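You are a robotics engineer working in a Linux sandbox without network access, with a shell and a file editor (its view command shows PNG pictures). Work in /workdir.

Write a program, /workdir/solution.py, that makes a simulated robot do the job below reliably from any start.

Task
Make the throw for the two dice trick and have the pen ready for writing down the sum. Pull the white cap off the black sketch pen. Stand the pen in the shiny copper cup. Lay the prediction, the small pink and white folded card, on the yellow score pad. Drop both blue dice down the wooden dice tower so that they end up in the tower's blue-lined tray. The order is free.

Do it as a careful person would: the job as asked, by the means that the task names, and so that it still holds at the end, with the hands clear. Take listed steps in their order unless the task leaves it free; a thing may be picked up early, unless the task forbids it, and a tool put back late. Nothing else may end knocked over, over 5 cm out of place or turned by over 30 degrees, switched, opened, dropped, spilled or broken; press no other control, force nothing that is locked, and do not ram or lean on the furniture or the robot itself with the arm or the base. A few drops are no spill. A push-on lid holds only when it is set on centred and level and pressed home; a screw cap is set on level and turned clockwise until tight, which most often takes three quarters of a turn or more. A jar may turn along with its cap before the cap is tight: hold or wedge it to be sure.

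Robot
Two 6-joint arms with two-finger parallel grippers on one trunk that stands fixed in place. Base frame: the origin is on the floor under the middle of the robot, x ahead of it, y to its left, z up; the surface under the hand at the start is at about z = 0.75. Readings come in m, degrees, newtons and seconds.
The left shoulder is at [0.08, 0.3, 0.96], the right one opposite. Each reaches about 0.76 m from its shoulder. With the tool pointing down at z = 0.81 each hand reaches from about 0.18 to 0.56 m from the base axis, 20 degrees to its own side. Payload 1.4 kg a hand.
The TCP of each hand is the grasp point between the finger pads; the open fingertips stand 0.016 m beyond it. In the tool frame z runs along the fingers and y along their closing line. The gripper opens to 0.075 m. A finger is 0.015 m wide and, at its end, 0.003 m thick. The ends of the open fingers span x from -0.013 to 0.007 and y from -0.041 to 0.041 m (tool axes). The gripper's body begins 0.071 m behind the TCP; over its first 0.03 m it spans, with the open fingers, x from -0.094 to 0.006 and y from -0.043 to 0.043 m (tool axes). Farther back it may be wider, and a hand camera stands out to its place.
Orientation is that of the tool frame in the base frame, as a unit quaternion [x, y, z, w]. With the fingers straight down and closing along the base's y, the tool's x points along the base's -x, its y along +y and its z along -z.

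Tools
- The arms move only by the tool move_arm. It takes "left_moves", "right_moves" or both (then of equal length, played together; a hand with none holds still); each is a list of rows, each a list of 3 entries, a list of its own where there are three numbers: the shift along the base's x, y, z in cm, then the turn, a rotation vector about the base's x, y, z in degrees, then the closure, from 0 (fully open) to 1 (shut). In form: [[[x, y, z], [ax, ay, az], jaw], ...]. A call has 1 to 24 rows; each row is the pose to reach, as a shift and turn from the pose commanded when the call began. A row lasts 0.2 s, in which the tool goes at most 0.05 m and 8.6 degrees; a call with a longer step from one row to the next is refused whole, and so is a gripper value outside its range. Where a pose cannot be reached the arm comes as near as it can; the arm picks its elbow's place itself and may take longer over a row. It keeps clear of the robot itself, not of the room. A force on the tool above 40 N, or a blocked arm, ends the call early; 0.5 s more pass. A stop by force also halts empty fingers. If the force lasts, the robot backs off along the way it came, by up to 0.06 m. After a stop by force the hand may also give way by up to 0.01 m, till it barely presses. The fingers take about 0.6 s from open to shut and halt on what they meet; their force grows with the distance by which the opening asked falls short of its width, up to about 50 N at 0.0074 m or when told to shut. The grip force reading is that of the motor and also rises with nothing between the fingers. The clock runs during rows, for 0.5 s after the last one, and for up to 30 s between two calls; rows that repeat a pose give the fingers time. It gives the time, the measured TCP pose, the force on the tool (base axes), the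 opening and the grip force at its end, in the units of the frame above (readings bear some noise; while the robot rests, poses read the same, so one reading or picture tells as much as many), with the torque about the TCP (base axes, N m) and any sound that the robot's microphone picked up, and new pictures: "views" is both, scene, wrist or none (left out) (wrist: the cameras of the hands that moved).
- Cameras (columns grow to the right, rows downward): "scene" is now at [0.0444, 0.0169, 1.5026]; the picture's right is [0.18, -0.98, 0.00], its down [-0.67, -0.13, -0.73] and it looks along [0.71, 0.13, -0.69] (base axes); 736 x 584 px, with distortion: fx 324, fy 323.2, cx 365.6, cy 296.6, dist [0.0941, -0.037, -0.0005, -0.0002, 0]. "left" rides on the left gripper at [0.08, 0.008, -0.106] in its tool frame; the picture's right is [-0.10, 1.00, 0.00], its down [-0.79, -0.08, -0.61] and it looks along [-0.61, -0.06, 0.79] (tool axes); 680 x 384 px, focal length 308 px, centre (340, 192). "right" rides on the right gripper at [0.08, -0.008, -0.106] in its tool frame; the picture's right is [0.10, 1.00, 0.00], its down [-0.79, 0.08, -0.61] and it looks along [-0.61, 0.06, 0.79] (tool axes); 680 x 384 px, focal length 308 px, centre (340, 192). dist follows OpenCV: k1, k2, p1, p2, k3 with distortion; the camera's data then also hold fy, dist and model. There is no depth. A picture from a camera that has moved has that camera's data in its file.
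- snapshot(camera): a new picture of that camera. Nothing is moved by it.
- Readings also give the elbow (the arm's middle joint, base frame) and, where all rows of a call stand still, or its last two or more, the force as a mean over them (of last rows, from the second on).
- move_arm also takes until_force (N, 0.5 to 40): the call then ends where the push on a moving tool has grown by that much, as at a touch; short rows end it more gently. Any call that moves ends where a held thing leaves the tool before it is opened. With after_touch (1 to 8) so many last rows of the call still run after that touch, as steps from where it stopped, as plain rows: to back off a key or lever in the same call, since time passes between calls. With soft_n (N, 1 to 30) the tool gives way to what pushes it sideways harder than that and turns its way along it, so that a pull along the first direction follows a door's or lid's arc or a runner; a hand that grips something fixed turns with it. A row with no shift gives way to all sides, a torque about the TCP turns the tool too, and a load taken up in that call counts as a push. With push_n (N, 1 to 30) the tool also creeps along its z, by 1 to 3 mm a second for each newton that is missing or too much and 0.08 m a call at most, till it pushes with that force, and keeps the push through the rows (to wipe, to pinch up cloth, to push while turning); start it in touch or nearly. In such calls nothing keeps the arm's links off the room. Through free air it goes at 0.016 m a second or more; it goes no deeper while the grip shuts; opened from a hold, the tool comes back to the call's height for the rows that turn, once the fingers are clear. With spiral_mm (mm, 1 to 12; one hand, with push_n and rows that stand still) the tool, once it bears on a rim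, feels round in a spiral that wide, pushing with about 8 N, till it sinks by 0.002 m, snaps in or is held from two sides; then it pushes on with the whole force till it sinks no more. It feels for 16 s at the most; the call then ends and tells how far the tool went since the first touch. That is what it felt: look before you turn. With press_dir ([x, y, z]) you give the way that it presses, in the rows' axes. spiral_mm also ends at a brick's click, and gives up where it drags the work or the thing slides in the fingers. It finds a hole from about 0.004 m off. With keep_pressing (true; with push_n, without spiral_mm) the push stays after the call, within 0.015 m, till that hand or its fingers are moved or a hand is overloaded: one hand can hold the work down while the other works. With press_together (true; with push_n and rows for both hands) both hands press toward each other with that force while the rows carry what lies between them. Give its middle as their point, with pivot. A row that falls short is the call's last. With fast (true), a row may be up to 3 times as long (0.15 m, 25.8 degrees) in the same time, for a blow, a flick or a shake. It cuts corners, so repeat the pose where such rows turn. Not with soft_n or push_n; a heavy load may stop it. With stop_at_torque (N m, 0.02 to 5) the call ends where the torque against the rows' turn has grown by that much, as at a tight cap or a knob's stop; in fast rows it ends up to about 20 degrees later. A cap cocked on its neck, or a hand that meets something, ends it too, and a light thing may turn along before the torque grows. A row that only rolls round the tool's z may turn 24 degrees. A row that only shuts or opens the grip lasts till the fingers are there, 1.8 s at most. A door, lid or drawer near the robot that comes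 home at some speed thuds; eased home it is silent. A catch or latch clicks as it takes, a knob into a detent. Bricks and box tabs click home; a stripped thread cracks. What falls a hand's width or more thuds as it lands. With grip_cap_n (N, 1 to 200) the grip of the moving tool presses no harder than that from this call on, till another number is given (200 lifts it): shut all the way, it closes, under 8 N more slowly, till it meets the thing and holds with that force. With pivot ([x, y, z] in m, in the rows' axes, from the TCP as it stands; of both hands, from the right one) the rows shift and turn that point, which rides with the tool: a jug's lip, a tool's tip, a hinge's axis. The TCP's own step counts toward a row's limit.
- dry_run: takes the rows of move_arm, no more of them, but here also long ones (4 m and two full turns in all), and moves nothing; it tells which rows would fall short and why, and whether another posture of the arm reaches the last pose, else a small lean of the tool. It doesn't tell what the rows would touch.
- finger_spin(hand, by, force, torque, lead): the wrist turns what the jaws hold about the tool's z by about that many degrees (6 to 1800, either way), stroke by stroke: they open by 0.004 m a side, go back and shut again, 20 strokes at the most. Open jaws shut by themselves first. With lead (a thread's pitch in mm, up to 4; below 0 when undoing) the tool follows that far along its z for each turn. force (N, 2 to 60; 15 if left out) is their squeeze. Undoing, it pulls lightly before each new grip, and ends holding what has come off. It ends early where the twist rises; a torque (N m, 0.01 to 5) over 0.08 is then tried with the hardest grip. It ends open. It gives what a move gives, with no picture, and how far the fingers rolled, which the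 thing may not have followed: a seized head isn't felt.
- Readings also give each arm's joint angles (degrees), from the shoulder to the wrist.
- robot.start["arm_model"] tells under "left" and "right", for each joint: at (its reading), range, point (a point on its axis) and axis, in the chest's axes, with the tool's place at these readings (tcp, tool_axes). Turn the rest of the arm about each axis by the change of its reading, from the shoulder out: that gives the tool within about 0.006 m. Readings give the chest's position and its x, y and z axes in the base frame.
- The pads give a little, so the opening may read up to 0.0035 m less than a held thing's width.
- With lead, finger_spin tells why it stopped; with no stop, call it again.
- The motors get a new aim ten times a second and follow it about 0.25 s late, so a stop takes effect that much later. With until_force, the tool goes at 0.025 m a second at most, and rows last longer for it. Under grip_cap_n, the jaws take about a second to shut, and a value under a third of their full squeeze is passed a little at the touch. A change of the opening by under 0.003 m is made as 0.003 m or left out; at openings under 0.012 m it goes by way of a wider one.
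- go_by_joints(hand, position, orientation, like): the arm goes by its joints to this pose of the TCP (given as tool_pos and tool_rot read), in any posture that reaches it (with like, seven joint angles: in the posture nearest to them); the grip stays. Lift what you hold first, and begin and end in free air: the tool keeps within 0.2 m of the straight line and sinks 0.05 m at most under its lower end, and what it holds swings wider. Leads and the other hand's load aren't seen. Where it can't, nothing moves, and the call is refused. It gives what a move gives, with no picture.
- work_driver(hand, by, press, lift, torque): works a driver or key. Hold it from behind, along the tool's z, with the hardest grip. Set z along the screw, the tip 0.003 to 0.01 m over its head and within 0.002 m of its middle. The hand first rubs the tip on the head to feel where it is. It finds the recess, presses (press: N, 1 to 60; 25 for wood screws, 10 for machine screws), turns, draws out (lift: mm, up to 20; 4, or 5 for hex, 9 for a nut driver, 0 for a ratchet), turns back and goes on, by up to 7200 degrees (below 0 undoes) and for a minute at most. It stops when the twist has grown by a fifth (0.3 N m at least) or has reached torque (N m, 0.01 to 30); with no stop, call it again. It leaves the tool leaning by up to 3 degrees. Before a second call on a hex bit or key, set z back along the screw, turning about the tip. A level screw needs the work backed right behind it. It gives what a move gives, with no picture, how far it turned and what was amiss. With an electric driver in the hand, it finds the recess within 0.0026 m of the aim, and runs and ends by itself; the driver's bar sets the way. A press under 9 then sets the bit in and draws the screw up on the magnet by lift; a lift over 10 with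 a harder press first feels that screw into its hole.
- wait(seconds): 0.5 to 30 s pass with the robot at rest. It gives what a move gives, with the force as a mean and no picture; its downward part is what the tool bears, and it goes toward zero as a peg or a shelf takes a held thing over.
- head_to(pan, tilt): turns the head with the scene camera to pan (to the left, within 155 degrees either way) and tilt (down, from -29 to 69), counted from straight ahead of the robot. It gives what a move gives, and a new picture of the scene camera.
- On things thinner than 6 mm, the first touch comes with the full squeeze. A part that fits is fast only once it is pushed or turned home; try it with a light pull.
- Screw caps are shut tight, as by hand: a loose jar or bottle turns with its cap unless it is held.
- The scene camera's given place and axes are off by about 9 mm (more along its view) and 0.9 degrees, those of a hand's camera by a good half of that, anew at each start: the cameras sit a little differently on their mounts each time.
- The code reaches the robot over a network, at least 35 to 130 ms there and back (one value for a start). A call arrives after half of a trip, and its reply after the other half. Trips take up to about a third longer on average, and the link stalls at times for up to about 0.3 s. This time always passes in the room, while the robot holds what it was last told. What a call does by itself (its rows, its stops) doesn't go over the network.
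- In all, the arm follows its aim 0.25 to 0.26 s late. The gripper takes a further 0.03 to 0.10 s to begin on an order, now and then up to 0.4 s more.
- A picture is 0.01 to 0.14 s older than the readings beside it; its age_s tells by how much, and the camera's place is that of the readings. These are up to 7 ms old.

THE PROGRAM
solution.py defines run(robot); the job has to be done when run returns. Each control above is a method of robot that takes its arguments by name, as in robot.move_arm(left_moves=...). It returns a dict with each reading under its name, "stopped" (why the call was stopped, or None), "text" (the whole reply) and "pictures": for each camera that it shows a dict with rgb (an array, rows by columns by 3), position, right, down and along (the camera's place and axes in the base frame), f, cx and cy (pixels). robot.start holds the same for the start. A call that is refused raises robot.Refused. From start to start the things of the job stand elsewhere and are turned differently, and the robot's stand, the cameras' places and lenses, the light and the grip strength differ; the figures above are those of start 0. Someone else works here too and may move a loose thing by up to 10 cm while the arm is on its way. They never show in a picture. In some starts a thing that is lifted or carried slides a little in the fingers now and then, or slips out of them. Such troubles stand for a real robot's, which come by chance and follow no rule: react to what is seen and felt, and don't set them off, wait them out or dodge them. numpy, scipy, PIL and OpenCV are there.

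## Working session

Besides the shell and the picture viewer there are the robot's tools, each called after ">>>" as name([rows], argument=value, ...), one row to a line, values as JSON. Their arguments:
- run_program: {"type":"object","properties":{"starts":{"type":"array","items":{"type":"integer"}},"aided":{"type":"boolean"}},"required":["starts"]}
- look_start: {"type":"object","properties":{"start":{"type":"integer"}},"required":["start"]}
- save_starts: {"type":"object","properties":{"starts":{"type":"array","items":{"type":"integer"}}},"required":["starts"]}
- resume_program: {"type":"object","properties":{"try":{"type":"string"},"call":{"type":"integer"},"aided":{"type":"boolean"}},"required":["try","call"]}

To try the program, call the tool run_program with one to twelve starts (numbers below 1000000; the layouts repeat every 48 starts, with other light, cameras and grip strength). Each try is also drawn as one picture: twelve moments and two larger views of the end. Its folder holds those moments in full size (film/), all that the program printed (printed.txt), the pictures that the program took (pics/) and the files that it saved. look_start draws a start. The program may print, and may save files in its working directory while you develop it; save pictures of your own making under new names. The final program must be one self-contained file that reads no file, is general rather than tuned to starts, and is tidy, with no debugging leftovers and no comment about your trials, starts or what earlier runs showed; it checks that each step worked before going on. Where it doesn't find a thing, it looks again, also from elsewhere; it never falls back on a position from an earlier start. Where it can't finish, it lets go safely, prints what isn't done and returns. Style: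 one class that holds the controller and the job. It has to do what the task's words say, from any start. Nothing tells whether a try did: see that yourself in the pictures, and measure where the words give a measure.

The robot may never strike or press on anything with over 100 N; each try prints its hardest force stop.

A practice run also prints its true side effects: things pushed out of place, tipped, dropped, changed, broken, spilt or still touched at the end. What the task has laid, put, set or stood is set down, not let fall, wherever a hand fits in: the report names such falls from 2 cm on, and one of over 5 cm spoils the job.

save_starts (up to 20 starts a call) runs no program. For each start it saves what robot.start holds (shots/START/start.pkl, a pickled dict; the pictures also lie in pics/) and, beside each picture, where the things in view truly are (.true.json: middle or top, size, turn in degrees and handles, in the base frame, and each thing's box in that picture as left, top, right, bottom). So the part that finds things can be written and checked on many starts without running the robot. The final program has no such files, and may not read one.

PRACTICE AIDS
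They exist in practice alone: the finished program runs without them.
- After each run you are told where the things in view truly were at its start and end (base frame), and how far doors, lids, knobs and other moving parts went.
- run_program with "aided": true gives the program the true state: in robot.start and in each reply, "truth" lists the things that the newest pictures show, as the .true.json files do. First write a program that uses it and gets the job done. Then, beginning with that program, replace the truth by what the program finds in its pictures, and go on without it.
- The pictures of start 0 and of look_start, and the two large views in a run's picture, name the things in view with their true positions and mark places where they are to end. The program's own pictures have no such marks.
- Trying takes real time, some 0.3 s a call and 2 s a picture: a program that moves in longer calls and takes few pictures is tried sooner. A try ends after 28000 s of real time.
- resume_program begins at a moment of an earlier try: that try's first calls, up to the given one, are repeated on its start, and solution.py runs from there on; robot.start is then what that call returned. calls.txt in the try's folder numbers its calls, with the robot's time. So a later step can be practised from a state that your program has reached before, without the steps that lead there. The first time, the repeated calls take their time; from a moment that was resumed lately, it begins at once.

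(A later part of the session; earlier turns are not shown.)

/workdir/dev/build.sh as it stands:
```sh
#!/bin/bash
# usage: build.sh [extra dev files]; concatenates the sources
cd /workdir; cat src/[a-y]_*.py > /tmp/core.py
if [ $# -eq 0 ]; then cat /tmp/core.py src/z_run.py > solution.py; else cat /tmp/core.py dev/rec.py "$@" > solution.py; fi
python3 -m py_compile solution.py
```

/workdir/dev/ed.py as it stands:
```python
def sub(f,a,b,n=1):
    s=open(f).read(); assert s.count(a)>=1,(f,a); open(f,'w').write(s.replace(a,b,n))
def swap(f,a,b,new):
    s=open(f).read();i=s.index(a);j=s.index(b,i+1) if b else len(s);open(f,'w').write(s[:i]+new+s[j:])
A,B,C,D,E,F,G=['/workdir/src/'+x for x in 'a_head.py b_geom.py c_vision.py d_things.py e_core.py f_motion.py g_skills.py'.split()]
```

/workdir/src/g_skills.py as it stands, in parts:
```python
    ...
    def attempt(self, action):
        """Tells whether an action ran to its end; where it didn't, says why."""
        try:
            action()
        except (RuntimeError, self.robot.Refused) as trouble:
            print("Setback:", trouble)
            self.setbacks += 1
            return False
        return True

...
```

```bash
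cd /workdir; grep -n "" runs/030_start2418/dev.txt | grep -v "hand_view\|look_ahead" | sed -n '/lay_card/,$p' | cut -c1-170 | head -120
```

```text
147: > lay_card  #95
148:  > need pad card #95
149:  > inspect card #95
150:   travel left [510, 329, 884]h5t15 ->  err [1.7, 0.8, -0.9] F [-0.3, 1.3, 0.4] #95 0.1s
152:   locate card [view96,view97]  -> True [575, 341, 750]h-148 q=0.85 #97 1.1s
153:  plan_pick card [575, 341, 750]h-148 [84]  -> [left,[2, -3, 26]h-180t21]  #97 0.1s
154:  > pick_up card [84] left [2, -3, 26]h-180t21 #98
155:   grip left 0.048 -> 0.0483  #98 0.0s
156:   travel left [573, 342, 826]h32t21 ->  err [0.6, -0.2, 1.6] F [-6.2, -1.4, 0.5] #99 0.0s
158:   locate card [view100,view101] [0] -> True [574, 341, 750]h-148 q=0.90 #101 1.2s
159:   glide left [572, 342, 816]h32t21 ->  err [-1.1, -0.3, 0.8] F [0.3, -1.5, 1.4] #102 0.0s
160:   glide left [572, 342, 791]h32t21 ->  err [-0.0, -0.4, 1.2] F [0.1, -0.1, 1.4] #103 0.0s
162:   locate card [view104,view105] [0] -> True [522, 293, 750]h-175 q=0.81 #105 1.2s
163:TROUBLE the card has been moved #105
164: > clear_up  #106
165:  glide left [571, 343, 832]h32t21 ->  err [-2.0, 0.5, -5.2] F [0.0, -0.9, -2.9] #107 0.0s
166: > survey  #108
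167:  locate tower [view109] -> True [623, -174, 750]h-75 q=0.77 #109 3.1s
168:  locate cup [view109] -> True [417, 247, 750]h0 q=0.85 #109 0.1s
169:  locate pad [view109] -> True [616, 200, 750]h32 q=0.87 #109 0.2s
170:  locate first die [view109] -> False - #109 0.5s
171:  locate second die [view109] -> False - #109 0.5s
172:  locate pen [view109] -> True [459, 39, 750]h95 q=0.60 #109 1.7s
173:  locate card [view109] -> True [521, 292, 750]h-172 q=0.77 #109 0.9s
174: count_dice view109 -> 2  #109 0.7s
175: > lay_card  #110
176:  > need pad card #110
177:  > inspect card #110
178:   travel left [487, 286, 897]h-1t0 ->  err [-0.7, 0.9, 0.6] F [-5.8, 1.4, -0.9] #110 0.1s
180:   locate card [view111,view112]  -> True [523, 293, 750]h-173 q=0.85 #112 0.7s
181:  plan_pick card [523, 293, 750]h-173 [84]  -> [left,[-1, -3, 25]h-180t15]  #112 0.1s
182:  > pick_up card [84] left [-1, -3, 25]h-180t15 #113
183:   grip left 0.048 -> 0.0483  #113 0.0s
184:   travel left [524, 295, 825]h7t15 ->  err [0.8, -0.5, 1.0] F [2.0, -0.1, 0.7] #114 0.0s
186:   locate card [view115,view116] [0] -> True [523, 294, 750]h-174 q=0.87 #116 1.1s
187:   glide left [522, 293, 814]h6t15 ->  err [-1.0, 0.6, -2.5] F [8.7, 0.8, -0.3] #117 0.0s
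188:   glide left [522, 293, 789]h6t15 ->  err [-0.3, -0.3, 0.5] F [-1.0, 0.7, 1.7] #118 0.0s
190:   locate card [view119,view120] [0] -> True [522, 291, 750]h-174 q=0.94 #120 0.6s
191:   > close_on left card [522, 293, 774]h6t15 #121
192:    glide left [522, 293, 774]h6t15 0.25 ->  err [-1.5, -0.5, -0.8] F [-1.4, 1.4, 1.7] #121 0.0s
193:    grip left 0 -> 0.008  #122 0.0s
194:   glide left [522, 293, 824]h6t15 ->  err [-2.3, 0.6, -4.3] F [-0.5, 0.0, -2.2] #123 0.0s
195:  > bring_to left pad  #124
196:TROUBLE the left hand can't get to the pad #123
197: > clear_up  #124
198:  glide left [520, 294, 860]h6t14 ->  err [-1.1, 0.2, -2.4] F [-0.6, -0.1, -2.1] #125 0.0s
199:  > set_down left [720] #126
200:   travel left [401, 49, 825]h-120t15 ->  err [-0.5, 0.1, -0.0] F [0.6, 0.0, 1.9] #126 0.1s
202:   glide left [401, 49, 790]h-120t15 ->  err [-1.2, 0.4, 0.1] F [0.1, 0.5, 2.4] #128 0.0s
203:   > release left [401, 49, 775]h-120t15 #129
204:    glide left [401, 49, 775]h-120t15 0.25 ->  err [-0.1, 1.4, 0.1] F [-2.8, 2.0, 1.9] #129 0.0s
205:    grip left 0.048 -> 0.048  #130 0.0s
206:    glide left [401, 49, 825]h-120t15 ->  err [-0.4, 1.9, -3.4] F [0.8, 0.2, -2.2] #131 0.0s
207: > survey  #132
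208:  locate tower [view134] -> True [622, -173, 750]h-75 q=0.78 #134 3.2s
209:  locate cup [view134] -> True [417, 247, 750]h0 q=0.86 #134 0.2s
210:  locate pad [view134] -> True [616, 200, 750]h32 q=0.87 #134 0.3s
211:  locate first die [view134] -> False - #134 0.5s
212:  locate second die [view134] -> False - #134 0.6s
213:  locate pen [view134] -> True [459, 39, 750]h95 q=0.60 #134 2.0s
214:  locate card [view134] -> True [388, 55, 750]h52 q=0.78 #134 1.0s
215: count_dice view134 -> 2  #134 0.8s
216: > lay_card  #135
217:  > need pad card #135
218:  > inspect card #135
219:   travel left [354, 56, 897]h-12t0 ->  err [0.9, 1.0, -0.3] F [-3.3, 2.7, -0.7] #135 0.1s
221:   locate card [view136,view137]  -> True [388, 55, 750]h-126 q=0.78 #137 0.8s
222:  plan_pick card [388, 55, 750]h-126 [84]  -> [left,[-4, 0, 23]h0t30]  #137 0.2s
223:  > pick_up card [84] left [-4, 0, 23]h0t30 #138
224:   grip left 0.048 -> 0.048  #138 0.0s
225:   travel left [391, 59, 823]h-126t30 ->  err [-1.5, 0.5, -1.9] F [-1.0, -0.3, 0.4] #139 0.1s
227:   locate card [view140,view141] [0] -> True [389, 56, 750]h-124 q=0.80 #141 1.2s
228:   glide left [391, 59, 813]h-124t30 ->  err [-1.6, 0.7, -2.7] F [1.5, -1.3, 1.8] #142 0.0s
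229:   glide left [391, 59, 788]h-124t30 ->  err [-0.7, 0.2, -0.6] F [-4.2, 1.7, 0.4] #144 0.0s
231:   locate card [view145,view146] [0] -> True [389, 56, 750]h-124 q=0.79 #146 1.3s
232:   > close_on left card [391, 59, 773]h-124t30 #147
233:    glide left [391, 59, 773]h-124t30 0.25 ->  err [-0.7, 0.2, 0.3] F [-1.0, 0.1, 1.2] #147 0.0s
234:    grip left 0 -> 0.0088  #148 0.0s
235:   glide left [391, 59, 823]h-124t30 ->  err [-0.5, 1.0, -2.1] F [-0.2, -1.4, -2.3] #149 0.0s
236:  > bring_to left pad  #150
237:   travel left [612, 198, 833]h30t30 ->  err [0.9, 0.1, 0.6] F [-7.2, 1.6, -1.4] #151 0.1s
239:   locate pad [view152,view153] [0] -> True [612, 200, 750]h32 q=0.92 #153 0.8s
240:   glide left [608, 198, 833]h30t30 ->  err [-1.8, 1.0, -4.0] F [7.4, -3.0, 0.1] #156 0.0s
241:   glide left [608, 198, 795]h30t30 ->  err [-0.7, 0.6, 1.4] F [0.4, -0.9, 1.7] #157 0.0s
243:   locate pad [view158,view159] [0] -> True [612, 200, 750]h29 q=0.85 #159 1.6s
244:  > release left [608, 198, 783]h30t30 #160
245:   glide left [608, 198, 783]h30t30 0.25 ->  err [-2.0, 0.1, -1.0] F [-4.3, 0.7, 1.4] #160 0.0s
246:   grip left 0.048 -> 0.0475  #161 0.0s
247:   glide left [608, 198, 833]h30t30 ->  err [-1.2, 0.5, -4.0] F [2.3, -0.1, -1.9] #162 0.0s
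248: > survey  #163
249:  locate tower [view164] -> True [622, -173, 750]h-75 q=0.77 #164 2.3s
250:  locate cup [view164] -> True [416, 247, 750]h0 q=0.85 #164 0.2s
251:  locate pad [view164] -> True [615, 201, 750]h32 q=0.87 #164 0.2s
252:  locate first die [view164] -> False - #164 0.4s
253:  locate second die [view164] -> False - #164 0.4s
254:  locate pen [view164] -> True [459, 39, 750]h95 q=0.60 #164 1.1s
255:  locate card [view164] -> False - #164 0.7s
256: count_dice view164 -> 2  #164 0.7s
257: share_covered view164 -> 0.1862  #164 0.0s
258: > stand_pen  #165
259:  > find_pen  #165
260:   > need cup pen #165
261:   > inspect pen #165
262:    travel left [419, 117, 892]h-26t0 ->  err [-1.0, 0.4, -0.9] F [-5.0, 4.2, -0.8] #165 0.1s
264:    locate pen [view166,view167]  -> True [458, 39, 750]h95 q=0.69 #167 2.3s
265:  plan_pick pen [458, 39, 750]h95 [[0.25,[19, 0, 14]h0t35],[0,[18, 0, 14]h0t40],[0.4,[17, 0, 13]h0t48]]  [right] -> [right,[18, 0, 14]h0t40]  #167 0.0s
266:  > pick_up pen [[0.25,[19, 0, 14]h0t35],[0,[18, 0, 14]h0t40],[0.4,[17, 0, 13]h0t48]] right [18, 0, 14]h0t40 #168
267:   grip right 0.036 -> 0.036  #168 0.0s
268:   travel right [456, 58, 814]h-265t40 ->  err [2.5, -1.2, 1.9] F [-1.5, -2.4, 0.4] #171 0.2s
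270:   locate pen [view172,view173] [0] -> True [459, 39, 750]h96 q=0.53 #173 2.4s
271:   glide right [457, 58, 804]h-264t40 ->  err [1.5, -0.1, 1.1] F [-4.0, -3.8, 0.9] #174 0.0s
272:   glide right [457, 58, 779]h-264t40 ->  err [-0.6, -0.7, -0.2] F [-4.9, -2.6, 0.9] #175 0.0s
274:   locate pen [view176,view177] [0] -> False [459, 39, 750]h96 q=0.39 #177 1.8s
275:   > close_on right pen [457, 58, 764]h-264t40 #178
276:    glide right [457, 58, 764]h-264t40 0.25 ->  err [1.2, -0.7, 2.7] F [-1.0, 0.1, 2.3] #178 0.0s
277:    grip right 0 -> 0.0067  #179 0.0s
278:   glide right [457, 58, 814]h-264t40 ->  err [-0.1, -0.9, -4.6] F [-0.2, -1.0, -2.3] #180 0.0s
279:  plan_meeting pen [18, 0, 14]h0t40 -> [1.9,[404, -63, 814]h-250t40]  #180 0.2s
280:  travel right [404, -63, 814]h-250t40 ->  err [-0.6, -0.3, -2.6] F [6.1, 3.4, -1.7] #181 0.1s
282:  > pull_cap [0.448, 0.16, 0.755] #183
```

```bash
cd /workdir; python3 - <<'E'
exec(open('dev/ed.py').read())
sub(G,'except (RuntimeError, self.robot.Refused) as trouble:','except Exception as trouble:')
E
dev/build.sh dev/exp8.py; cat dev/exp8.py; OMP_NUM_THREADS=1 timeout 500 python3 dev/mock.py 0 12 msq 2>&1 | tail -15 | cut -c1-200
```

```text
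def run(robot):
    robot = Rec(robot); LOGF = open('dev.txt', 'w')
    d = DiceTrick(robot); instrument(d, robot, LOGF)
    try:
        d.run()
        LOGF.write('FINAL LOOKS\n')
        for n, p, t in (('tower', LINING.mean(axis=0), d.count_dice), ('pad', PAD_HEIGHT*UP, d.share_covered), ('cup', CUP_HEIGHT*UP, d.standing_likeness)):
            d.confirm(n, p, None, lambda v: v is not None and t(v))
        for h in HANDS: d.park(h)
    except Exception:
        LOGF.write(traceback.format_exc()); print(traceback.format_exc()[-300:])
    finally:
        robot.save(); LOGF.close()
```

```bash
cd /workdir; OMP_NUM_THREADS=1 timeout 300 python3 dev/mock.py 0 3 ms 2>&1 | tail -5 | cut -c1-200; python3 -c "print([(s,s%48) for s in (9602,9605,9606,9608,9611,9614,9616,9619)])"
```

```text
0 ok 400s  {'the first die has slipped out of the right hand': 1, 'the first die is nowhere to be seen': 2, 'the card has been moved': 1} moved pad [0.65 0.22] moved card [0.72 0.29]
1 ok 238s  {'the first die has been moved': 1} moved a die [ 0.47 -0.11]
2 ok 334s  {'the first die has been moved': 1, 'the right hand missed the first die': 1, 'the left arm was stopped: left the tool': 1, 'the barrel is nowhere to be seen': 2} moved a die [ 0.39 -0.07] 
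[(9602, 2), (9605, 5), (9606, 6), (9608, 8), (9611, 11), (9614, 14), (9616, 16), (9619, 19)]
```

>>> run_program(starts=[9602,9605,9606,9608,9611,9614,9616,9619], aided=false)

```text
start 9602: the program ran to its end; ended at 452 s after 169 calls; force stops 0; side effects: none; picture: runs/032_start9602/film.png
truly, at the start (base frame, m): black sketch pen middle [0.395, 0.044, 0.755], turned -85.0 degrees; folded card middle [0.425, 0.267, 0.75], turned -114.0 degrees; score pad middle [0.587, 0.186, 0.754], turned 137.0 degrees; blue die middle [0.475, -0.095, 0.759], turned 178.0 degrees; dice tower middle [0.617, -0.331, 0.865], turned 26.0 degrees; blue die middle [0.597, -0.015, 0.759], turned 23.0 degrees; folded card leaf middle [0.419, 0.27, 0.764], turned to 0.3 degrees (shut -50.0, open 120.0); conjuring cup middle [0.347, 0.203, 0.79], turned 158.0 degrees; pen cap middle [0.39, 0.101, 0.755], turned -85.0 degrees; dice drawer middle [0.479, 0.5, 0.643], slid to 0.0 (shut 0.0, open 0.3); white die middle [0.585, 0.595, 0.758], turned -40.0 degrees; paper drawer middle [0.479, -0.6, 0.643], slid to 0.0 (shut 0.0, open 0.3); dice tray middle [0.395, 0.685, 0.769], turned -88.0 degrees; white die middle [0.615, 0.65, 0.758], turned -110.0 degrees
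truly, at the end (base frame, m): black sketch pen middle [0.346, 0.203, 0.818], turned -120.0 degrees; copper cup top [0.347, 0.203, 0.754], turned 158.0 degrees; score pad middle [0.587, 0.186, 0.754], turned 137.0 degrees; blue die middle [0.652, -0.439, 0.765], turned -21.0 degrees; dice tower middle [0.617, -0.331, 0.865], turned 26.0 degrees; blue die middle [0.657, -0.403, 0.765], turned 47.0 degrees; dice tray middle [0.395, 0.685, 0.769], turned -88.0 degrees; conjuring cup middle [0.347, 0.203, 0.79], turned 158.0 degrees; white die middle [0.55, 0.65, 0.758], turned -78.0 degrees; dice drawer middle [0.479, 0.5, 0.643], slid to 0.0 (shut 0.0, open 0.3)
truly, parts that move: folded card leaf turns from -50 (shut) to 120 (open) degrees: 0.3 at the start, 0.3 to 3.7 on the way, 0.7 at the end; dice drawer slides from 0 (shut) to 300 (open) mm: 0 at the start, 0 to 0 on the way, 0 at the end; paper drawer slides from 0 (shut) to 300 (open) mm: 0 at the start, 0 to 0 on the way, 0 at the end; card box tongue turns from 0 (shut) to 95 (open) degrees: -7 at the start, -7 to -7 on the way, -7 at the end; card box flap turns from 0 (shut) to 90 (open) degrees: 37 at the start, 37 to 37 on the way, 37 at the end; card box right tab turns from 90 (shut) to 95 (open) degrees: 80 at the start, 80 to 80 on the way, 80 at the end
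Done: both dice down the tower, into its tray
Done: the card on the pad
Done: the cap off the pen and the pen in the cup

start 9605: the program ran to its end; ended at 983 s after 370 calls; force stops 1, the hardest at 40 N; side effects: none; picture: runs/032_start9605/film.png
truly, at the start (base frame, m): black sketch pen middle [0.395, 0.044, 0.755], turned -85.0 degrees; folded card middle [0.49, 0.09, 0.75], turned -155.0 degrees; score pad middle [0.635, 0.203, 0.754], turned 90.0 degrees; blue die middle [0.458, -0.056, 0.759], turned 126.0 degrees; dice tower middle [0.601, -0.247, 0.865], turned -107.0 degrees; blue die middle [0.653, -0.044, 0.759], turned -161.0 degrees; conjuring cup middle [0.389, 0.186, 0.79], turned 121.0 degrees; pen cap middle [0.39, 0.101, 0.755], turned -85.0 degrees; folded card leaf middle [0.487, 0.096, 0.764], turned to 0.3 degrees (shut -50.0, open 120.0); dice drawer middle [0.479, 0.5, 0.643], slid to 0.0 (shut 0.0, open 0.3); white die middle [0.585, 0.595, 0.758], turned -40.0 degrees; paper drawer middle [0.479, -0.6, 0.643], slid to 0.0 (shut 0.0, open 0.3); dice tray middle [0.395, 0.685, 0.769], turned -88.0 degrees; white die middle [0.615, 0.65, 0.758], turned -110.0 degrees
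truly, at the end (base frame, m): black sketch pen middle [0.393, -0.066, 0.754], turned 178.0 degrees; folded card middle [0.655, 0.192, 0.758], turned 174.0 degrees; score pad middle [0.635, 0.203, 0.754], turned 90.0 degrees; blue die middle [0.503, -0.179, 0.765], turned 161.0 degrees; dice tower middle [0.601, -0.247, 0.865], turned -107.0 degrees; blue die middle [0.508, -0.204, 0.765], turned 115.0 degrees; folded card leaf middle [0.656, 0.199, 0.772], turned to 1.0 degrees (shut -50.0, open 120.0); conjuring cup middle [0.407, 0.165, 0.79], turned 122.0 degrees; dice drawer middle [0.479, 0.5, 0.643], slid to 0.0 (shut 0.0, open 0.3); pen cap middle [0.343, 0.076, 0.755], turned 158.0 degrees; dice tray middle [0.395, 0.685, 0.769], turned -88.0 degrees; dice cup middle [0.57, 0.765, 0.794], turned -50.0 degrees; number tile box middle [0.83, 0.685, 0.768], turned -90.0 degrees
truly, parts that move: folded card leaf turns from -50 (shut) to 120 (open) degrees: 0.3 at the start, -3.3 to 1 on the way, 1 at the end; dice drawer slides from 0 (shut) to 300 (open) mm: 0 at the start, 0 to 0 on the way, 0 at the end; paper drawer slides from 0 (shut) to 300 (open) mm: 0 at the start, 0 to 0 on the way, 0 at the end; card box flap turns from 0 (shut) to 90 (open) degrees: 37 at the start, 37 to 37 on the way, 37 at the end; card box tongue turns from 0 (shut) to 95 (open) degrees: -7 at the start, -7 to -7 on the way, -7 at the end; number nine tile turns from 0 (shut) to 118 (open) degrees: -0 at the start, -0 to -0 on the way, -0 at the end; number eight tile turns from 0 (shut) to 118 (open) degrees: -0 at the start, -0 to -0 on the way, -0 at the end
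Setback: the first die has been moved
Setback: the card is not where it was seen
Setback: the cup has moved
Setback: the left hand missed the barrel
Setback: the barrel has been moved
Setback: the barrel has been moved
Setback: the barrel has been moved
Setback: the barrel has been moved
Setback: the barrel has been moved
Setback: the barrel has been moved
Done: both dice down the tower, into its tray
Done: the card on the pad
NOT done: the cap off the pen and the pen in the cup
solution.py", line 1151, in follow
    raise RuntimeError(f"the {hand} arm was stopped: {stopped}")
RuntimeError: the left arm was stopped: stopped in row 2 (left hand): the force on the tool passed its limit at 40 N (the readings are from after the stop); the commanded pose is now the measured one

start 9606: the program ran to its end; ended at 821 s after 275 calls; force stops 0; side effects: die on the floor; picture: runs/032_start9606/film.png
truly, at the start (base frame, m): black sketch pen middle [0.345, 0.094, 0.755], turned -85.0 degrees; copper cup top [0.372, 0.309, 0.754], turned 179.0 degrees; folded card middle [0.454, 0.382, 0.75], turned -36.0 degrees; score pad middle [0.616, 0.179, 0.754], turned -93.0 degrees; blue die middle [0.366, -0.062, 0.759], turned -11.0 degrees; dice tower middle [0.602, -0.287, 0.865], turned 19.0 degrees; blue die middle [0.499, 0.021, 0.759], turned 2.0 degrees; conjuring cup middle [0.372, 0.309, 0.79], turned 179.0 degrees; folded card leaf middle [0.45, 0.376, 0.764], turned to 0.3 degrees (shut -50.0, open 120.0); pen cap middle [0.34, 0.151, 0.755], turned -85.0 degrees; dice drawer middle [0.429, 0.55, 0.643], slid to 0.0 (shut 0.0, open 0.3); white die middle [0.535, 0.645, 0.758], turned -40.0 degrees; card box right tab middle [0.774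, -0.256, 0.76], turned to 80.0 degrees (shut 90.0, open 95.0); card box tongue middle [0.794, -0.236, 0.769], turned to -7.0 degrees (shut 0.0, open 95.0); card box flap middle [0.793, -0.235, 0.758], turned to 37.0 degrees (shut 0.0, open 90.0); card box middle [0.824, -0.277, 0.76], turned -144.0 degrees
truly, at the end (base frame, m): black sketch pen middle [0.372, 0.315, 0.818], turned 103.0 degrees; copper cup top [0.372, 0.309, 0.754], turned 179.0 degrees; folded card middle [0.454, 0.382, 0.75], turned -36.0 degrees; score pad middle [0.616, 0.179, 0.754], turned -93.0 degrees; blue die middle [0.648, -0.368, 0.765], turned -76.0 degrees; dice tower middle [0.602, -0.287, 0.865], turned 19.0 degrees; dice tray middle [0.345, 0.735, 0.769], turned -88.0 degrees; conjuring cup middle [0.372, 0.309, 0.79], turned 179.0 degrees; folded card leaf middle [0.45, 0.376, 0.764], turned to 0.3 degrees (shut -50.0, open 120.0); paper drawer middle [0.429, -0.55, 0.643], slid to 0.0 (shut 0.0, open 0.3); dice drawer middle [0.429, 0.55, 0.643], slid to 0.0 (shut 0.0, open 0.3); white die middle [0.5, 0.7, 0.758], turned -78.0 degrees; coin middle [0.46, -0.8, 0.751], turned -90.0 degrees; coin middle [0.485, -0.772, 0.751], turned -10.0 degrees; white die middle [0.535, 0.645, 0.758], turned -40.0 degrees
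truly, parts that move: folded card leaf turns from -50 (shut) to 120 (open) degrees: 0.3 at the start, 0.3 to 0.3 on the way, 0.3 at the end; dice drawer slides from 0 (shut) to 300 (open) mm: 0 at the start, 0 to 0 on the way, 0 at the end; card box right tab turns from 90 (shut) to 95 (open) degrees: 80 at the start, 80 to 80 on the way, 80 at the end; card box tongue turns from 0 (shut) to 95 (open) degrees: -7 at the start, -7 to -7 on the way, -7 at the end; card box flap turns from 0 (shut) to 90 (open) degrees: 37 at the start, 37 to 37 on the way, 37 at the end; paper drawer slides from 0 (shut) to 300 (open) mm: 0 at the start, 0 to 0 on the way, 0 at the end; number nine tile turns from 0 (shut) to 118 (open) degrees: -0 at the start, -0 to -0 on the way, -0 at the end; dice cage turns from 0 (shut) to 180 (open) degrees: 0 at the start, 0 to 0 on the way, 0 at the end
Setback: the first die is nowhere to be seen
Setback: the first die is nowhere to be seen
Setback: the card is not where it was seen
Setback: the card is not where it was seen
Setback: the card is not where it was seen
Setback: the card is not where it was seen
Setback: the card is not where it was seen
Setback: the card is nowhere to be seen
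NOT done: both dice down the tower, into its tray
NOT done: the card on the pad
Done: the cap off the pen and the pen in the cup

start 9608: the program ran to its end; ended at 449 s after 173 calls; force stops 0; side effects: none; picture: runs/032_start9608/film.png
truly, at the start (base frame, m): black sketch pen middle [0.395, 0.094, 0.755], turned -85.0 degrees; copper cup top [0.367, 0.293, 0.754], turned 163.0 degrees; folded card middle [0.511, 0.355, 0.75], turned -120.0 degrees; score pad middle [0.644, 0.109, 0.754], turned 100.0 degrees; blue die middle [0.519, -0.091, 0.759], turned -17.0 degrees; dice tower middle [0.672, -0.285, 0.865], turned -179.0 degrees; blue die middle [0.565, -0.002, 0.759], turned -133.0 degrees; conjuring cup middle [0.367, 0.293, 0.79], turned 163.0 degrees; folded card leaf middle [0.505, 0.358, 0.764], turned to 0.3 degrees (shut -50.0, open 120.0); pen cap middle [0.39, 0.151, 0.755], turned -85.0 degrees; paper drawer middle [0.479, -0.55, 0.643], slid to 0.0 (shut 0.0, open 0.3); dice drawer middle [0.479, 0.55, 0.643], slid to 0.0 (shut 0.0, open 0.3); white die middle [0.585, 0.645, 0.758], turned -40.0 degrees
truly, at the end (base frame, m): black sketch pen middle [0.376, 0.27, 0.815], turned 119.0 degrees; copper cup top [0.367, 0.293, 0.754], turned 163.0 degrees; folded card middle [0.648, 0.101, 0.758], turned 129.0 degrees; score pad middle [0.644, 0.109, 0.754], turned 100.0 degrees; blue die middle [0.674, -0.234, 0.765], turned 160.0 degrees; dice tower middle [0.672, -0.285, 0.865], turned -179.0 degrees; blue die middle [0.683, -0.199, 0.765], turned 157.0 degrees; dice tray middle [0.395, 0.735, 0.769], turned -88.0 degrees; conjuring cup middle [0.367, 0.293, 0.79], turned 163.0 degrees; dice drawer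 middle [0.479, 0.55, 0.643], slid to 0.0 (shut 0.0, open 0.3); paper drawer middle [0.479, -0.55, 0.643], slid to 0.0 (shut 0.0, open 0.3)
truly, parts that move: folded card leaf turns from -50 (shut) to 120 (open) degrees: 0.3 at the start, 0.2 to 20.4 on the way, 0.2 at the end; paper drawer slides from 0 (shut) to 300 (open) mm: 0 at the start, 0 to 0 on the way, 0 at the end; dice drawer slides from 0 (shut) to 300 (open) mm: 0 at the start, 0 to 0 on the way, 0 at the end; card box tongue turns from 0 (shut) to 95 (open) degrees: -7 at the start, -7 to -7 on the way, -7 at the end; card box flap turns from 0 (shut) to 90 (open) degrees: 37 at the start, 37 to 37 on the way, 37 at the end; card box right tab turns from 90 (shut) to 95 (open) degrees: 80 at the start, 80 to 80 on the way, 80 at the end; dice cage turns from 0 (shut) to 180 (open) degrees: 0 at the start, 0 to 0 on the way, 0 at the end
Done: both dice down the tower, into its tray
Done: the card on the pad
Done: the cap off the pen and the pen in the cup

start 9611: the program ran to its end; ended at 653 s after 246 calls; force stops 0; side effects: none; picture: runs/032_start9611/film.png
truly, at the start (base frame, m): black sketch pen middle [0.345, 0.044, 0.755], turned -85.0 degrees; copper cup top [0.41, 0.1, 0.754], turned 176.0 degrees; folded card middle [0.423, 0.283, 0.75], turned -63.0 degrees; score pad middle [0.651, 0.063, 0.754], turned -142.0 degrees; blue die middle [0.364, -0.079, 0.759], turned 113.0 degrees; dice tower middle [0.543, -0.385, 0.865], turned 133.0 degrees; blue die middle [0.585, -0.125, 0.759], turned -180.0 degrees; folded card leaf middle [0.416, 0.28, 0.764], turned to 0.3 degrees (shut -50.0, open 120.0); conjuring cup middle [0.41, 0.1, 0.79], turned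 176.0 degrees; pen cap middle [0.34, 0.101, 0.755], turned -85.0 degrees; dice drawer middle [0.429, 0.5, 0.643], slid to 0.0 (shut 0.0, open 0.3); white die middle [0.535, 0.595, 0.758], turned -40.0 degrees; paper drawer middle [0.429, -0.6, 0.643], slid to 0.0 (shut 0.0, open 0.3); dice tray middle [0.345, 0.685, 0.769], turned -88.0 degrees; card box tongue middle [0.794, -0.286, 0.769], turned to -7.0 degrees (shut 0.0, open 95.0); card box flap middle [0.793, -0.285, 0.758], turned to 37.0 degrees (shut 0.0, open 90.0)
truly, at the end (base frame, m): black sketch pen middle [0.411, 0.102, 0.818], turned -137.0 degrees; folded card middle [0.649, 0.085, 0.758], turned -31.0 degrees; score pad middle [0.651, 0.063, 0.754], turned -142.0 degrees; blue die middle [0.604, -0.347, 0.765], turned 174.0 degrees; dice tower middle [0.543, -0.385, 0.865], turned 133.0 degrees; blue die middle [0.585, -0.357, 0.765], turned 133.0 degrees; dice tray middle [0.345, 0.685, 0.769], turned -88.0 degrees; white die middle [0.5, 0.65, 0.758], turned -78.0 degrees; paper drawer middle [0.429, -0.6, 0.643], slid to 0.0 (shut 0.0, open 0.3); dice drawer middle [0.429, 0.5, 0.643], slid to 0.0 (shut 0.0, open 0.3); white die middle [0.535, 0.595, 0.758], turned -40.0 degrees
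truly, parts that move: folded card leaf turns from -50 (shut) to 120 (open) degrees: 0.3 at the start, 0.3 to 6.2 on the way, 0.7 at the end; dice drawer slides from 0 (shut) to 300 (open) mm: 0 at the start, 0 to 0 on the way, 0 at the end; paper drawer slides from 0 (shut) to 300 (open) mm: 0 at the start, 0 to 0 on the way, 0 at the end; card box tongue turns from 0 (shut) to 95 (open) degrees: -7 at the start, -7 to -7 on the way, -7 at the end; card box flap turns from 0 (shut) to 90 (open) degrees: 37 at the start, 37 to 37 on the way, 37 at the end; card box right tab turns from 90 (shut) to 95 (open) degrees: 80 at the start, 80 to 80 on the way, 80 at the end; number nine tile turns from 0 (shut) to 118 (open) degrees: -0 at the start, -0 to -0 on the way, -0 at the end; number eight tile turns from 0 (shut) to 118 (open) degrees: -0 at the start, -0 to -0 on the way, -0 at the end
Done: both dice down the tower, into its tray
Done: the card on the pad
Done: the cap off the pen and the pen in the cup

start 9614: the program ran to its end; ended at 526 s after 204 calls; force stops 0; side effects: none; picture: runs/032_start9614/film.png
truly, at the start (base frame, m): black sketch pen middle [0.395, 0.144, 0.755], turned -85.0 degrees; copper cup top [0.397, 0.401, 0.754], turned 20.0 degrees; folded card middle [0.483, 0.341, 0.75], turned 178.0 degrees; score pad middle [0.602, 0.087, 0.754], turned -97.0 degrees; blue die middle [0.47, 0.052, 0.759], turned -29.0 degrees; dice tower middle [0.635, -0.225, 0.865], turned -177.0 degrees; blue die middle [0.549, -0.046, 0.759], turned -157.0 degrees; conjuring cup middle [0.397, 0.401, 0.79], turned 20.0 degrees; folded card leaf middle [0.484, 0.349, 0.764], turned to 0.3 degrees (shut -50.0, open 120.0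); pen cap middle [0.39, 0.201, 0.755], turned -85.0 degrees; paper drawer middle [0.479, -0.5, 0.643], slid to 0.0 (shut 0.0, open 0.3)
truly, at the end (base frame, m): black sketch pen middle [0.396, 0.399, 0.818], turned -101.0 degrees; copper cup top [0.397, 0.401, 0.754], turned 20.0 degrees; folded card middle [0.582, 0.078, 0.758], turned 130.0 degrees; score pad middle [0.602, 0.087, 0.754], turned -97.0 degrees; blue die middle [0.667, -0.245, 0.765], turned -65.0 degrees; dice tower middle [0.635, -0.225, 0.865], turned -177.0 degrees; blue die middle [0.647, -0.131, 0.765], turned 115.0 degrees; conjuring cup middle [0.397, 0.401, 0.79], turned 20.0 degrees; dice tray middle [0.395, 0.785, 0.769], turned -88.0 degrees
truly, parts that move: folded card leaf turns from -50 (shut) to 120 (open) degrees: 0.3 at the start, 0.3 to 2.6 on the way, 0.8 at the end; paper drawer slides from 0 (shut) to 300 (open) mm: 0 at the start, 0 to 0 on the way, 0 at the end; card box tongue turns from 0 (shut) to 95 (open) degrees: -7 at the start, -7 to -7 on the way, -7 at the end; card box flap turns from 0 (shut) to 90 (open) degrees: 37 at the start, 37 to 37 on the way, 37 at the end; card box right tab turns from 90 (shut) to 95 (open) degrees: 80 at the start, 80 to 80 on the way, 80 at the end; dice cage turns from 0 (shut) to 180 (open) degrees: 0 at the start, 0 to 0 on the way, 0 at the end; dice drawer slides from 0 (shut) to 300 (open) mm: 0 at the start, 0 to 0 on the way, 0 at the end
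Done: both dice down the tower, into its tray
Done: the card on the pad
Done: the cap off the pen and the pen in the cup

start 9616: the program ran to its end; ended at 546 s after 206 calls; force stops 0; side effects: none; picture: runs/032_start9616/film.png
truly, at the start (base frame, m): black sketch pen middle [0.395, 0.144, 0.755], turned -85.0 degrees; copper cup top [0.537, 0.302, 0.754], turned -3.0 degrees; folded card middle [0.526, 0.384, 0.75], turned 64.0 degrees; score pad middle [0.674, 0.137, 0.754], turned -178.0 degrees; blue die middle [0.528, 0.068, 0.759], turned -163.0 degrees; dice tower middle [0.562, -0.244, 0.865], turned -178.0 degrees; blue die middle [0.684, -0.015, 0.759], turned 100.0 degrees; pen cap middle [0.39, 0.201, 0.755], turned -85.0 degrees; conjuring cup middle [0.537, 0.302, 0.79], turned -3.0 degrees; paper drawer middle [0.479, -0.5, 0.643], slid to 0.0 (shut 0.0, open 0.3)
truly, at the end (base frame, m): black sketch pen middle [0.532, 0.328, 0.816], turned 118.0 degrees; copper cup top [0.537, 0.302, 0.754], turned -3.0 degrees; folded card middle [0.674, 0.15, 0.758], turned 99.0 degrees; score pad middle [0.674, 0.137, 0.754], turned -178.0 degrees; blue die middle [0.528, -0.207, 0.765], turned 23.0 degrees; dice tower middle [0.562, -0.244, 0.865], turned -178.0 degrees; blue die middle [0.54, -0.151, 0.765], turned -83.0 degrees; dice tray middle [0.395, 0.785, 0.769], turned -88.0 degrees; dice drawer middle [0.479, 0.6, 0.643], slid to 0.0 (shut 0.0, open 0.3)
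truly, parts that move: paper drawer slides from 0 (shut) to 300 (open) mm: 0 at the start, 0 to 0 on the way, 0 at the end; folded card leaf turns from -50 (shut) to 120 (open) degrees: 0.3 at the start, -6.6 to 1.1 on the way, -0.1 at the end; dice drawer slides from 0 (shut) to 300 (open) mm: 0 at the start, 0 to 0 on the way, 0 at the end; card box tongue turns from 0 (shut) to 95 (open) degrees: -7 at the start, -7 to -7 on the way, -7 at the end; card box flap turns from 0 (shut) to 90 (open) degrees: 37 at the start, 37 to 37 on the way, 37 at the end; card box right tab turns from 90 (shut) to 95 (open) degrees: 80 at the start, 80 to 80 on the way, 80 at the end; number nine tile turns from 0 (shut) to 118 (open) degrees: -0 at the start, -0 to -0 on the way, -0 at the end; number eight tile turns from 0 (shut) to 118 (open) degrees: -0 at the start, -0 to -0 on the way, -0 at the end
Done: both dice down the tower, into its tray
Done: the card on the pad
Done: the cap off the pen and the pen in the cup

start 9619: the program ran to its end; ended at 486 s after 181 calls; force stops 0; side effects: none; picture: runs/032_start9619/film.png
truly, at the start (base frame, m): black sketch pen middle [0.345, 0.144, 0.755], turned -85.0 degrees; copper cup top [0.344, 0.302, 0.754], turned 24.0 degrees; folded card middle [0.414, 0.184, 0.75], turned -135.0 degrees; score pad middle [0.549, 0.27, 0.754], turned 8.0 degrees; blue die middle [0.436, 0.105, 0.759], turned 169.0 degrees; dice tower middle [0.537, -0.219, 0.865], turned -174.0 degrees; blue die middle [0.52, 0.061, 0.759], turned 127.0 degrees; conjuring cup middle [0.344, 0.302, 0.79], turned 24.0 degrees; folded card leaf middle [0.409, 0.189, 0.764], turned to 0.3 degrees (shut -50.0, open 120.0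); pen cap middle [0.34, 0.201, 0.755], turned -85.0 degrees; paper drawer middle [0.429, -0.5, 0.643], slid to 0.0 (shut 0.0, open 0.3)
truly, at the end (base frame, m): black sketch pen middle [0.339, 0.327, 0.815], turned 115.0 degrees; copper cup top [0.344, 0.302, 0.754], turned 24.0 degrees; folded card middle [0.535, 0.259, 0.758], turned 72.0 degrees; score pad middle [0.549, 0.27, 0.754], turned 8.0 degrees; blue die middle [0.516, -0.16, 0.765], turned 96.0 degrees; dice tower middle [0.537, -0.219, 0.865], turned -174.0 degrees; blue die middle [0.517, -0.19, 0.765], turned 160.0 degrees; conjuring cup middle [0.344, 0.302, 0.79], turned 24.0 degrees; dice tray middle [0.345, 0.785, 0.769], turned -88.0 degrees; dice drawer middle [0.429, 0.6, 0.643], slid to 0.0 (shut 0.0, open 0.3); coin middle [0.46, -0.75, 0.751], turned -90.0 degrees; paper drawer middle [0.429, -0.5, 0.643], slid to 0.0 (shut 0.0, open 0.3); coin middle [0.485, -0.722, 0.751], turned -10.0 degrees; white die middle [0.5, 0.75, 0.758], turned -78.0 degrees; white die middle [0.535, 0.695, 0.758], turned -40.0 degrees; coin middle [0.472, -0.782, 0.751], turned -50.0 degrees
truly, parts that move: folded card leaf turns from -50 (shut) to 120 (open) degrees: 0.3 at the start, 0.3 to 5 on the way, 0.6 at the end; paper drawer slides from 0 (shut) to 300 (open) mm: 0 at the start, 0 to 0 on the way, 0 at the end; dice drawer slides from 0 (shut) to 300 (open) mm: 0 at the start, 0 to 0 on the way, 0 at the end; card box tongue turns from 0 (shut) to 95 (open) degrees: -7 at the start, -7 to -7 on the way, -7 at the end; card box flap turns from 0 (shut) to 90 (open) degrees: 37 at the start, 37 to 37 on the way, 37 at the end; card box right tab turns from 90 (shut) to 95 (open) degrees: 80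 at the start, 80 to 80 on the way, 80 at the end
Done: both dice down the tower, into its tray
Done: the card on the pad
Done: the cap off the pen and the pen in the cup
```

```bash
cd /workdir; cat dev/lg.sh; grep -n "" runs/032_start9605/dev.txt | grep -v "hand_view\|look_ahead" | sed -n '/take_from_right barrel/,$p' | grep -v "locate \(tower\|pad\|first\|second\|card\)\|count_dice\|share_cov" | cut -c1-150 | head -105
```

```text
#!/bin/bash
# usage: lg.sh run from_pattern [n] ; the trace without the surveys' details
f=$(ls -d /workdir/runs/$1*/dev.txt | head -1)
awk -v p="$2" 'index($0,p){on=1} on' $f | awk '/> survey/{s=1; print; next} s&&/^  (locate|glide|travel)/{next} {s=0; print}' | grep -v "plan_pick.*#[0-9]* 0.[0-9]s$" | sed 's/ play .*\] #/ #/; s/ [0-9.]*s$//' | cut -c1-140 | head -${3:-80}
277:  > take_from_right barrel [97, 0, 8]h-180t55 #186
278:   grip left 0.036 -> 0.0357  #186 0.0s
279:   travel left [333, 14, 850]h-70t54 ->  err [-3.8, 7.4, 0.3] F [-4.1, 1.5, 0.1] #187 0.1s
281:   glide left [333, 14, 825]h-70t54 ->  err [-7.2, 7.8, -1.2] F [1.7, -2.6, -1.1] #191 0.0s
282:   > close_on left barrel [333, 14, 810]h-70t54 #192
283:    glide left [333, 14, 810]h-70t54 0.25 ->  err [-4.9, 6.6, -1.6] F [1.4, -3.2, 3.8] #193 0.0s
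284:    grip left 0 -> 0.0075  #194 0.0s
285:  grip right 0.036 -> 0.0357  #195 0.0s
286:  glide right [361, -131, 842]h-250t41 ->  err [-0.7, -0.1, -0.6] F [0.7, 1.3, -1.8] #196 0.0s
287:  > bring_to left cup  0.096 #197
288:   travel left [378, 196, 955]h-120t35 ->  err [-2.7, 7.0, -0.6] F [1.9, -2.5, 1.7] #200 0.4s
290:   locate cup [view201,view202] [0] -> True [379, 200, 750]h0 q=0.92 #202 0.3s
291:   glide left [378, 198, 955]h-120t35 ->  err [-6.8, 18.4, -6.4] F [1.8, -2.4, 1.1] #205 0.0s
292:   glide left [378, 198, 871]h-120t35 ->  err [0.2, 6.7, 12.1] F [-0.1, 0.0, -1.3] #209 0.1s
294:   locate cup [view210,view211] [0] -> True [402, 179, 750]h0 q=0.91 #211 0.4s
295:   glide left [378, 198, 955]h-120t35 ->  err [2.4, 5.0, 12.1] F [0.0, -0.7, -1.5] #212 0.0s
296:TROUBLE the cup has moved #212
297: > clear_up  #213
298:  > set_down left [720] #214
299:   travel left [520, 105, 818]h-90t55 ->  err [0.2, 5.1, 12.4] F [0.0, 0.1, 1.6] #214 0.2s
301:   glide left [520, 105, 783]h-90t55 ->  err [0.5, 4.7, 12.1] F [5.2, -0.8, -0.3] #218 0.0s
302:   > release left [520, 105, 768]h-90t55 #219
303:    glide left [520, 105, 768]h-90t55 0.25 ->  err [-0.6, 5.3, 8.7] F [2.6, -0.4, 0.8] #219 0.0s
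304:    grip left 0.036 -> 0.0357  #220 0.0s
305:    glide left [520, 105, 818]h-90t55 ->  err [-1.9, 5.8, 7.5] F [3.4, -0.4, -1.4] #221 0.0s
306: > survey  #222
308:  locate cup [view224] -> True [394, 180, 750]h0 q=0.85 #224 0.2s
312:  locate barrel [view224] -> True [504, -1, 750]h82 q=0.54 #224 1.9s
313:  locate cap [view224] -> True [340, 90, 750]h160 q=0.70 #224 0.6s
317: > stand_pen  #225
318:  > find_pen  #225
319:   > need cup barrel #225
320:   > inspect barrel #225
321:    travel left [450, 88, 871]h-28t15 ->  err [1.0, 4.2, 12.3] F [-4.8, 2.9, -0.6] #225 0.1s
323:    locate barrel [view226,view227]  -> True [503, -1, 750]h82 q=0.61 #227 2.4s
324:  plan_pick barrel [503, -1, 750]h82 [[0.25,[19, 0, 14]h0t35],[0,[18, 0, 14]h0t40],[0.4,[17, 0, 13]h0t48]]  [right] -> [right,[19, 0, 14]h0t35]  #
325:  > pick_up barrel [[0.25,[19, 0, 14]h0t35],[0,[18, 0, 14]h0t40],[0.4,[17, 0, 13]h0t48]] right [19, 0, 14]h0t35 #228
326:   grip right 0.036 -> 0.0354  #228 0.0s
327:   travel right [506, 18, 814]h82t35 ->  err [0.2, -2.0, 0.7] F [-1.8, -1.6, 1.9] #231 0.4s
329:   locate barrel [view232,view233] [0] -> True [505, 0, 750]h83 q=0.47 #233 2.0s
330:   glide right [508, 19, 804]h82t35 ->  err [1.5, -1.0, 1.3] F [-5.9, -2.7, 0.8] #234 0.0s
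331:   glide right [508, 19, 779]h82t35 ->  err [0.0, -0.7, 0.8] F [2.8, 0.9, 1.0] #235 0.0s
333:   locate barrel [view236,view237] [0] -> False [505, 0, 750]h83 q=0.30 #237 2.0s
334:   > close_on right barrel [508, 19, 764]h82t35 #238
335:    glide right [508, 19, 764]h82t35 0.25 ->  err [1.2, 1.1, 2.9] F [-3.1, -2.0, 1.6] #238 0.0s
336:    grip right 0 -> 0.0067  #239 0.0s
337:   glide right [508, 19, 814]h82t35 ->  err [-2.1, -0.2, -4.3] F [-5.3, -2.9, -1.7] #240 0.0s
338:  plan_meeting barrel [19, 0, 14]h0t35 -> [1.808,[363, -62, 814]h-250t35]  #240 0.2s
339:  travel right [363, -62, 814]h-250t35 ->  err [0.6, -0.0, -1.3] F [3.6, 1.2, -1.4] #242 0.1s
341:  > take_from_right barrel [97, 0, 8]h-180t55 #244
342:   grip left 0.036 -> 0.0357  #244 0.0s
343:   travel left [337, 11, 846]h-70t55 ->  err [-1.1, 6.0, 11.6] F [0.1, 1.4, 1.6] #246 0.2s
345:   glide left [336, 11, 821]h-70t55 ->  err [-2.2, 5.8, 10.1] F [0.5, 0.2, 1.7] #250 0.0s
346:   > close_on left barrel [336, 11, 806]h-70t55 #251
347:    glide left [336, 11, 806]h-70t55 0.25 ->  err [-1.5, 6.0, 11.3] F [0.0, 0.2, 2.7] #251 0.0s
348:    grip left 0 -> 0  #252 0.0s
349:    grip left 0.036 -> 0.036  #253 0.0s
350:    glide left [336, 11, 856]h-70t55 ->  err [-0.4, 4.4, 11.0] F [2.7, -0.7, -1.6] #254 0.0s
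351:TROUBLE the left hand missed the barrel #254
352: > clear_up  #255
353:  glide right [363, -63, 853]h-250t35 ->  err [1.0, -1.1, -1.6] F [-0.5, -0.8, -2.0] #256 0.0s
354:  > set_down right [720] #257
355:   travel right [400, -93, 815]h90t35 ->  err [-0.6, -0.1, -1.0] F [0.6, 0.8, 1.8] #259 0.2s
357:   glide right [400, -93, 780]h90t35 ->  err [-0.8, -0.7, -1.2] F [0.8, 1.2, 1.3] #261 0.0s
358:   > release right [400, -93, 765]h90t35 #262
359:    glide right [400, -93, 765]h90t35 0.25 ->  err [-1.5, -0.2, 2.5] F [-0.3, 0.1, 3.0] #262 0.0s
360:    grip right 0.036 -> 0.0351  #263 0.0s
361:    glide right [400, -93, 815]h90t35 ->  err [-0.3, 0.2, -0.8] F [0.5, 0.6, -2.0] #264 0.0s
362: > survey  #265
364:  locate cup [view268] -> True [394, 181, 750]h0 q=0.85 #268 0.2s
368:  locate barrel [view268] -> True [398, -116, 750]h92 q=0.58 #268 2.1s
369:  locate cap [view268] -> True [339, 90, 750]h159 q=0.70 #268 0.6s
373: > stand_pen  #269
374:  > find_pen  #269
375:   > need cup barrel #269
376:   > inspect barrel #269
377:    travel right [367, -62, 879]h36t0 ->  err [0.5, 1.3, -0.9] F [1.3, 0.2, 0.1] #270 0.2s
379:    locate barrel [view271,view272]  -> True [397, -114, 750]h91 q=0.64 #272 2.6s
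380:  plan_pick barrel [397, -114, 750]h91 [[0.25,[19, 0, 14]h0t35],[0,[18, 0, 14]h0t40],[0.4,[17, 0, 13]h0t48]]  [right] -> [right,[18, 0, 14]h0t40] 
381:  > pick_up barrel [[0.25,[19, 0, 14]h0t35],[0,[18, 0, 14]h0t40],[0.4,[17, 0, 13]h0t48]] right [18, 0, 14]h0t40 #273
382:   grip right 0.036 -> 0.0357  #273 0.0s
383:   travel right [396, -96, 814]h-269t40 ->  err [-0.5, -1.2, -1.1] F [3.3, 0.7, -1.6] #275 0.1s
385:   locate barrel [view276,view277] [0] -> True [399, -150, 750]h91 q=0.53 #277 2.3s
386:TROUBLE the barrel has been moved #277
387: > clear_up  #278
388:  glide right [396, -96, 854]h-269t40 ->  err [-0.1, -0.1, -1.0] F [-0.1, 0.9, -1.6] #279 0.0s
389: > survey  #280
391:  locate cup [view283] -> True [394, 181, 750]h0 q=0.85 #283 0.3s
395:  locate barrel [view283] -> True [398, -116, 750]h92 q=0.57 #283 2.1s
396:  locate cap [view283] -> True [339, 91, 750]h159 q=0.70 #283 0.6s
400: > stand_pen  #284
401:  > find_pen  #284
402:   > need cup barrel #284
403:   > inspect barrel #284
404:    travel right [366, -49, 879]h11t0 ->  err [-0.7, 1.2, -1.0] F [-3.2, -3.9, -0.8] #285 0.2s
406:    locate barrel [view286,view287]  -> True [397, -114, 750]h91 q=0.63 #287 2.1s
407:  plan_pick barrel [397, -114, 750]h91 [[0.25,[19, 0, 14]h0t35],[0,[18, 0, 14]h0t40],[0.4,[17, 0, 13]h0t48]]  [right] -> [right,[18, 0, 14]h0t40] 
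408:  > pick_up barrel [[0.25,[19, 0, 14]h0t35],[0,[18, 0, 14]h0t40],[0.4,[17, 0, 13]h0t48]] right [18, 0, 14]h0t40 #288
409:   grip right 0.036 -> 0.0357  #288 0.0s
410:   travel right [396, -96, 814]h-269t40 ->  err [-0.6, -1.0, -0.5] F [1.5, 0.8, -1.0] #290 0.1s
412:   locate barrel [view291,view292] [0] -> True [401, -180, 750]h92 q=0.54 #292 1.9s
413:TROUBLE the barrel has been moved #292
414: > clear_up  #293
415:  glide right [396, -97, 854]h-269t40 ->  err [-0.4, -0.2, -1.0] F [-0.4, -0.1, -3.0] #294 0.0s
416: > survey  #295
```

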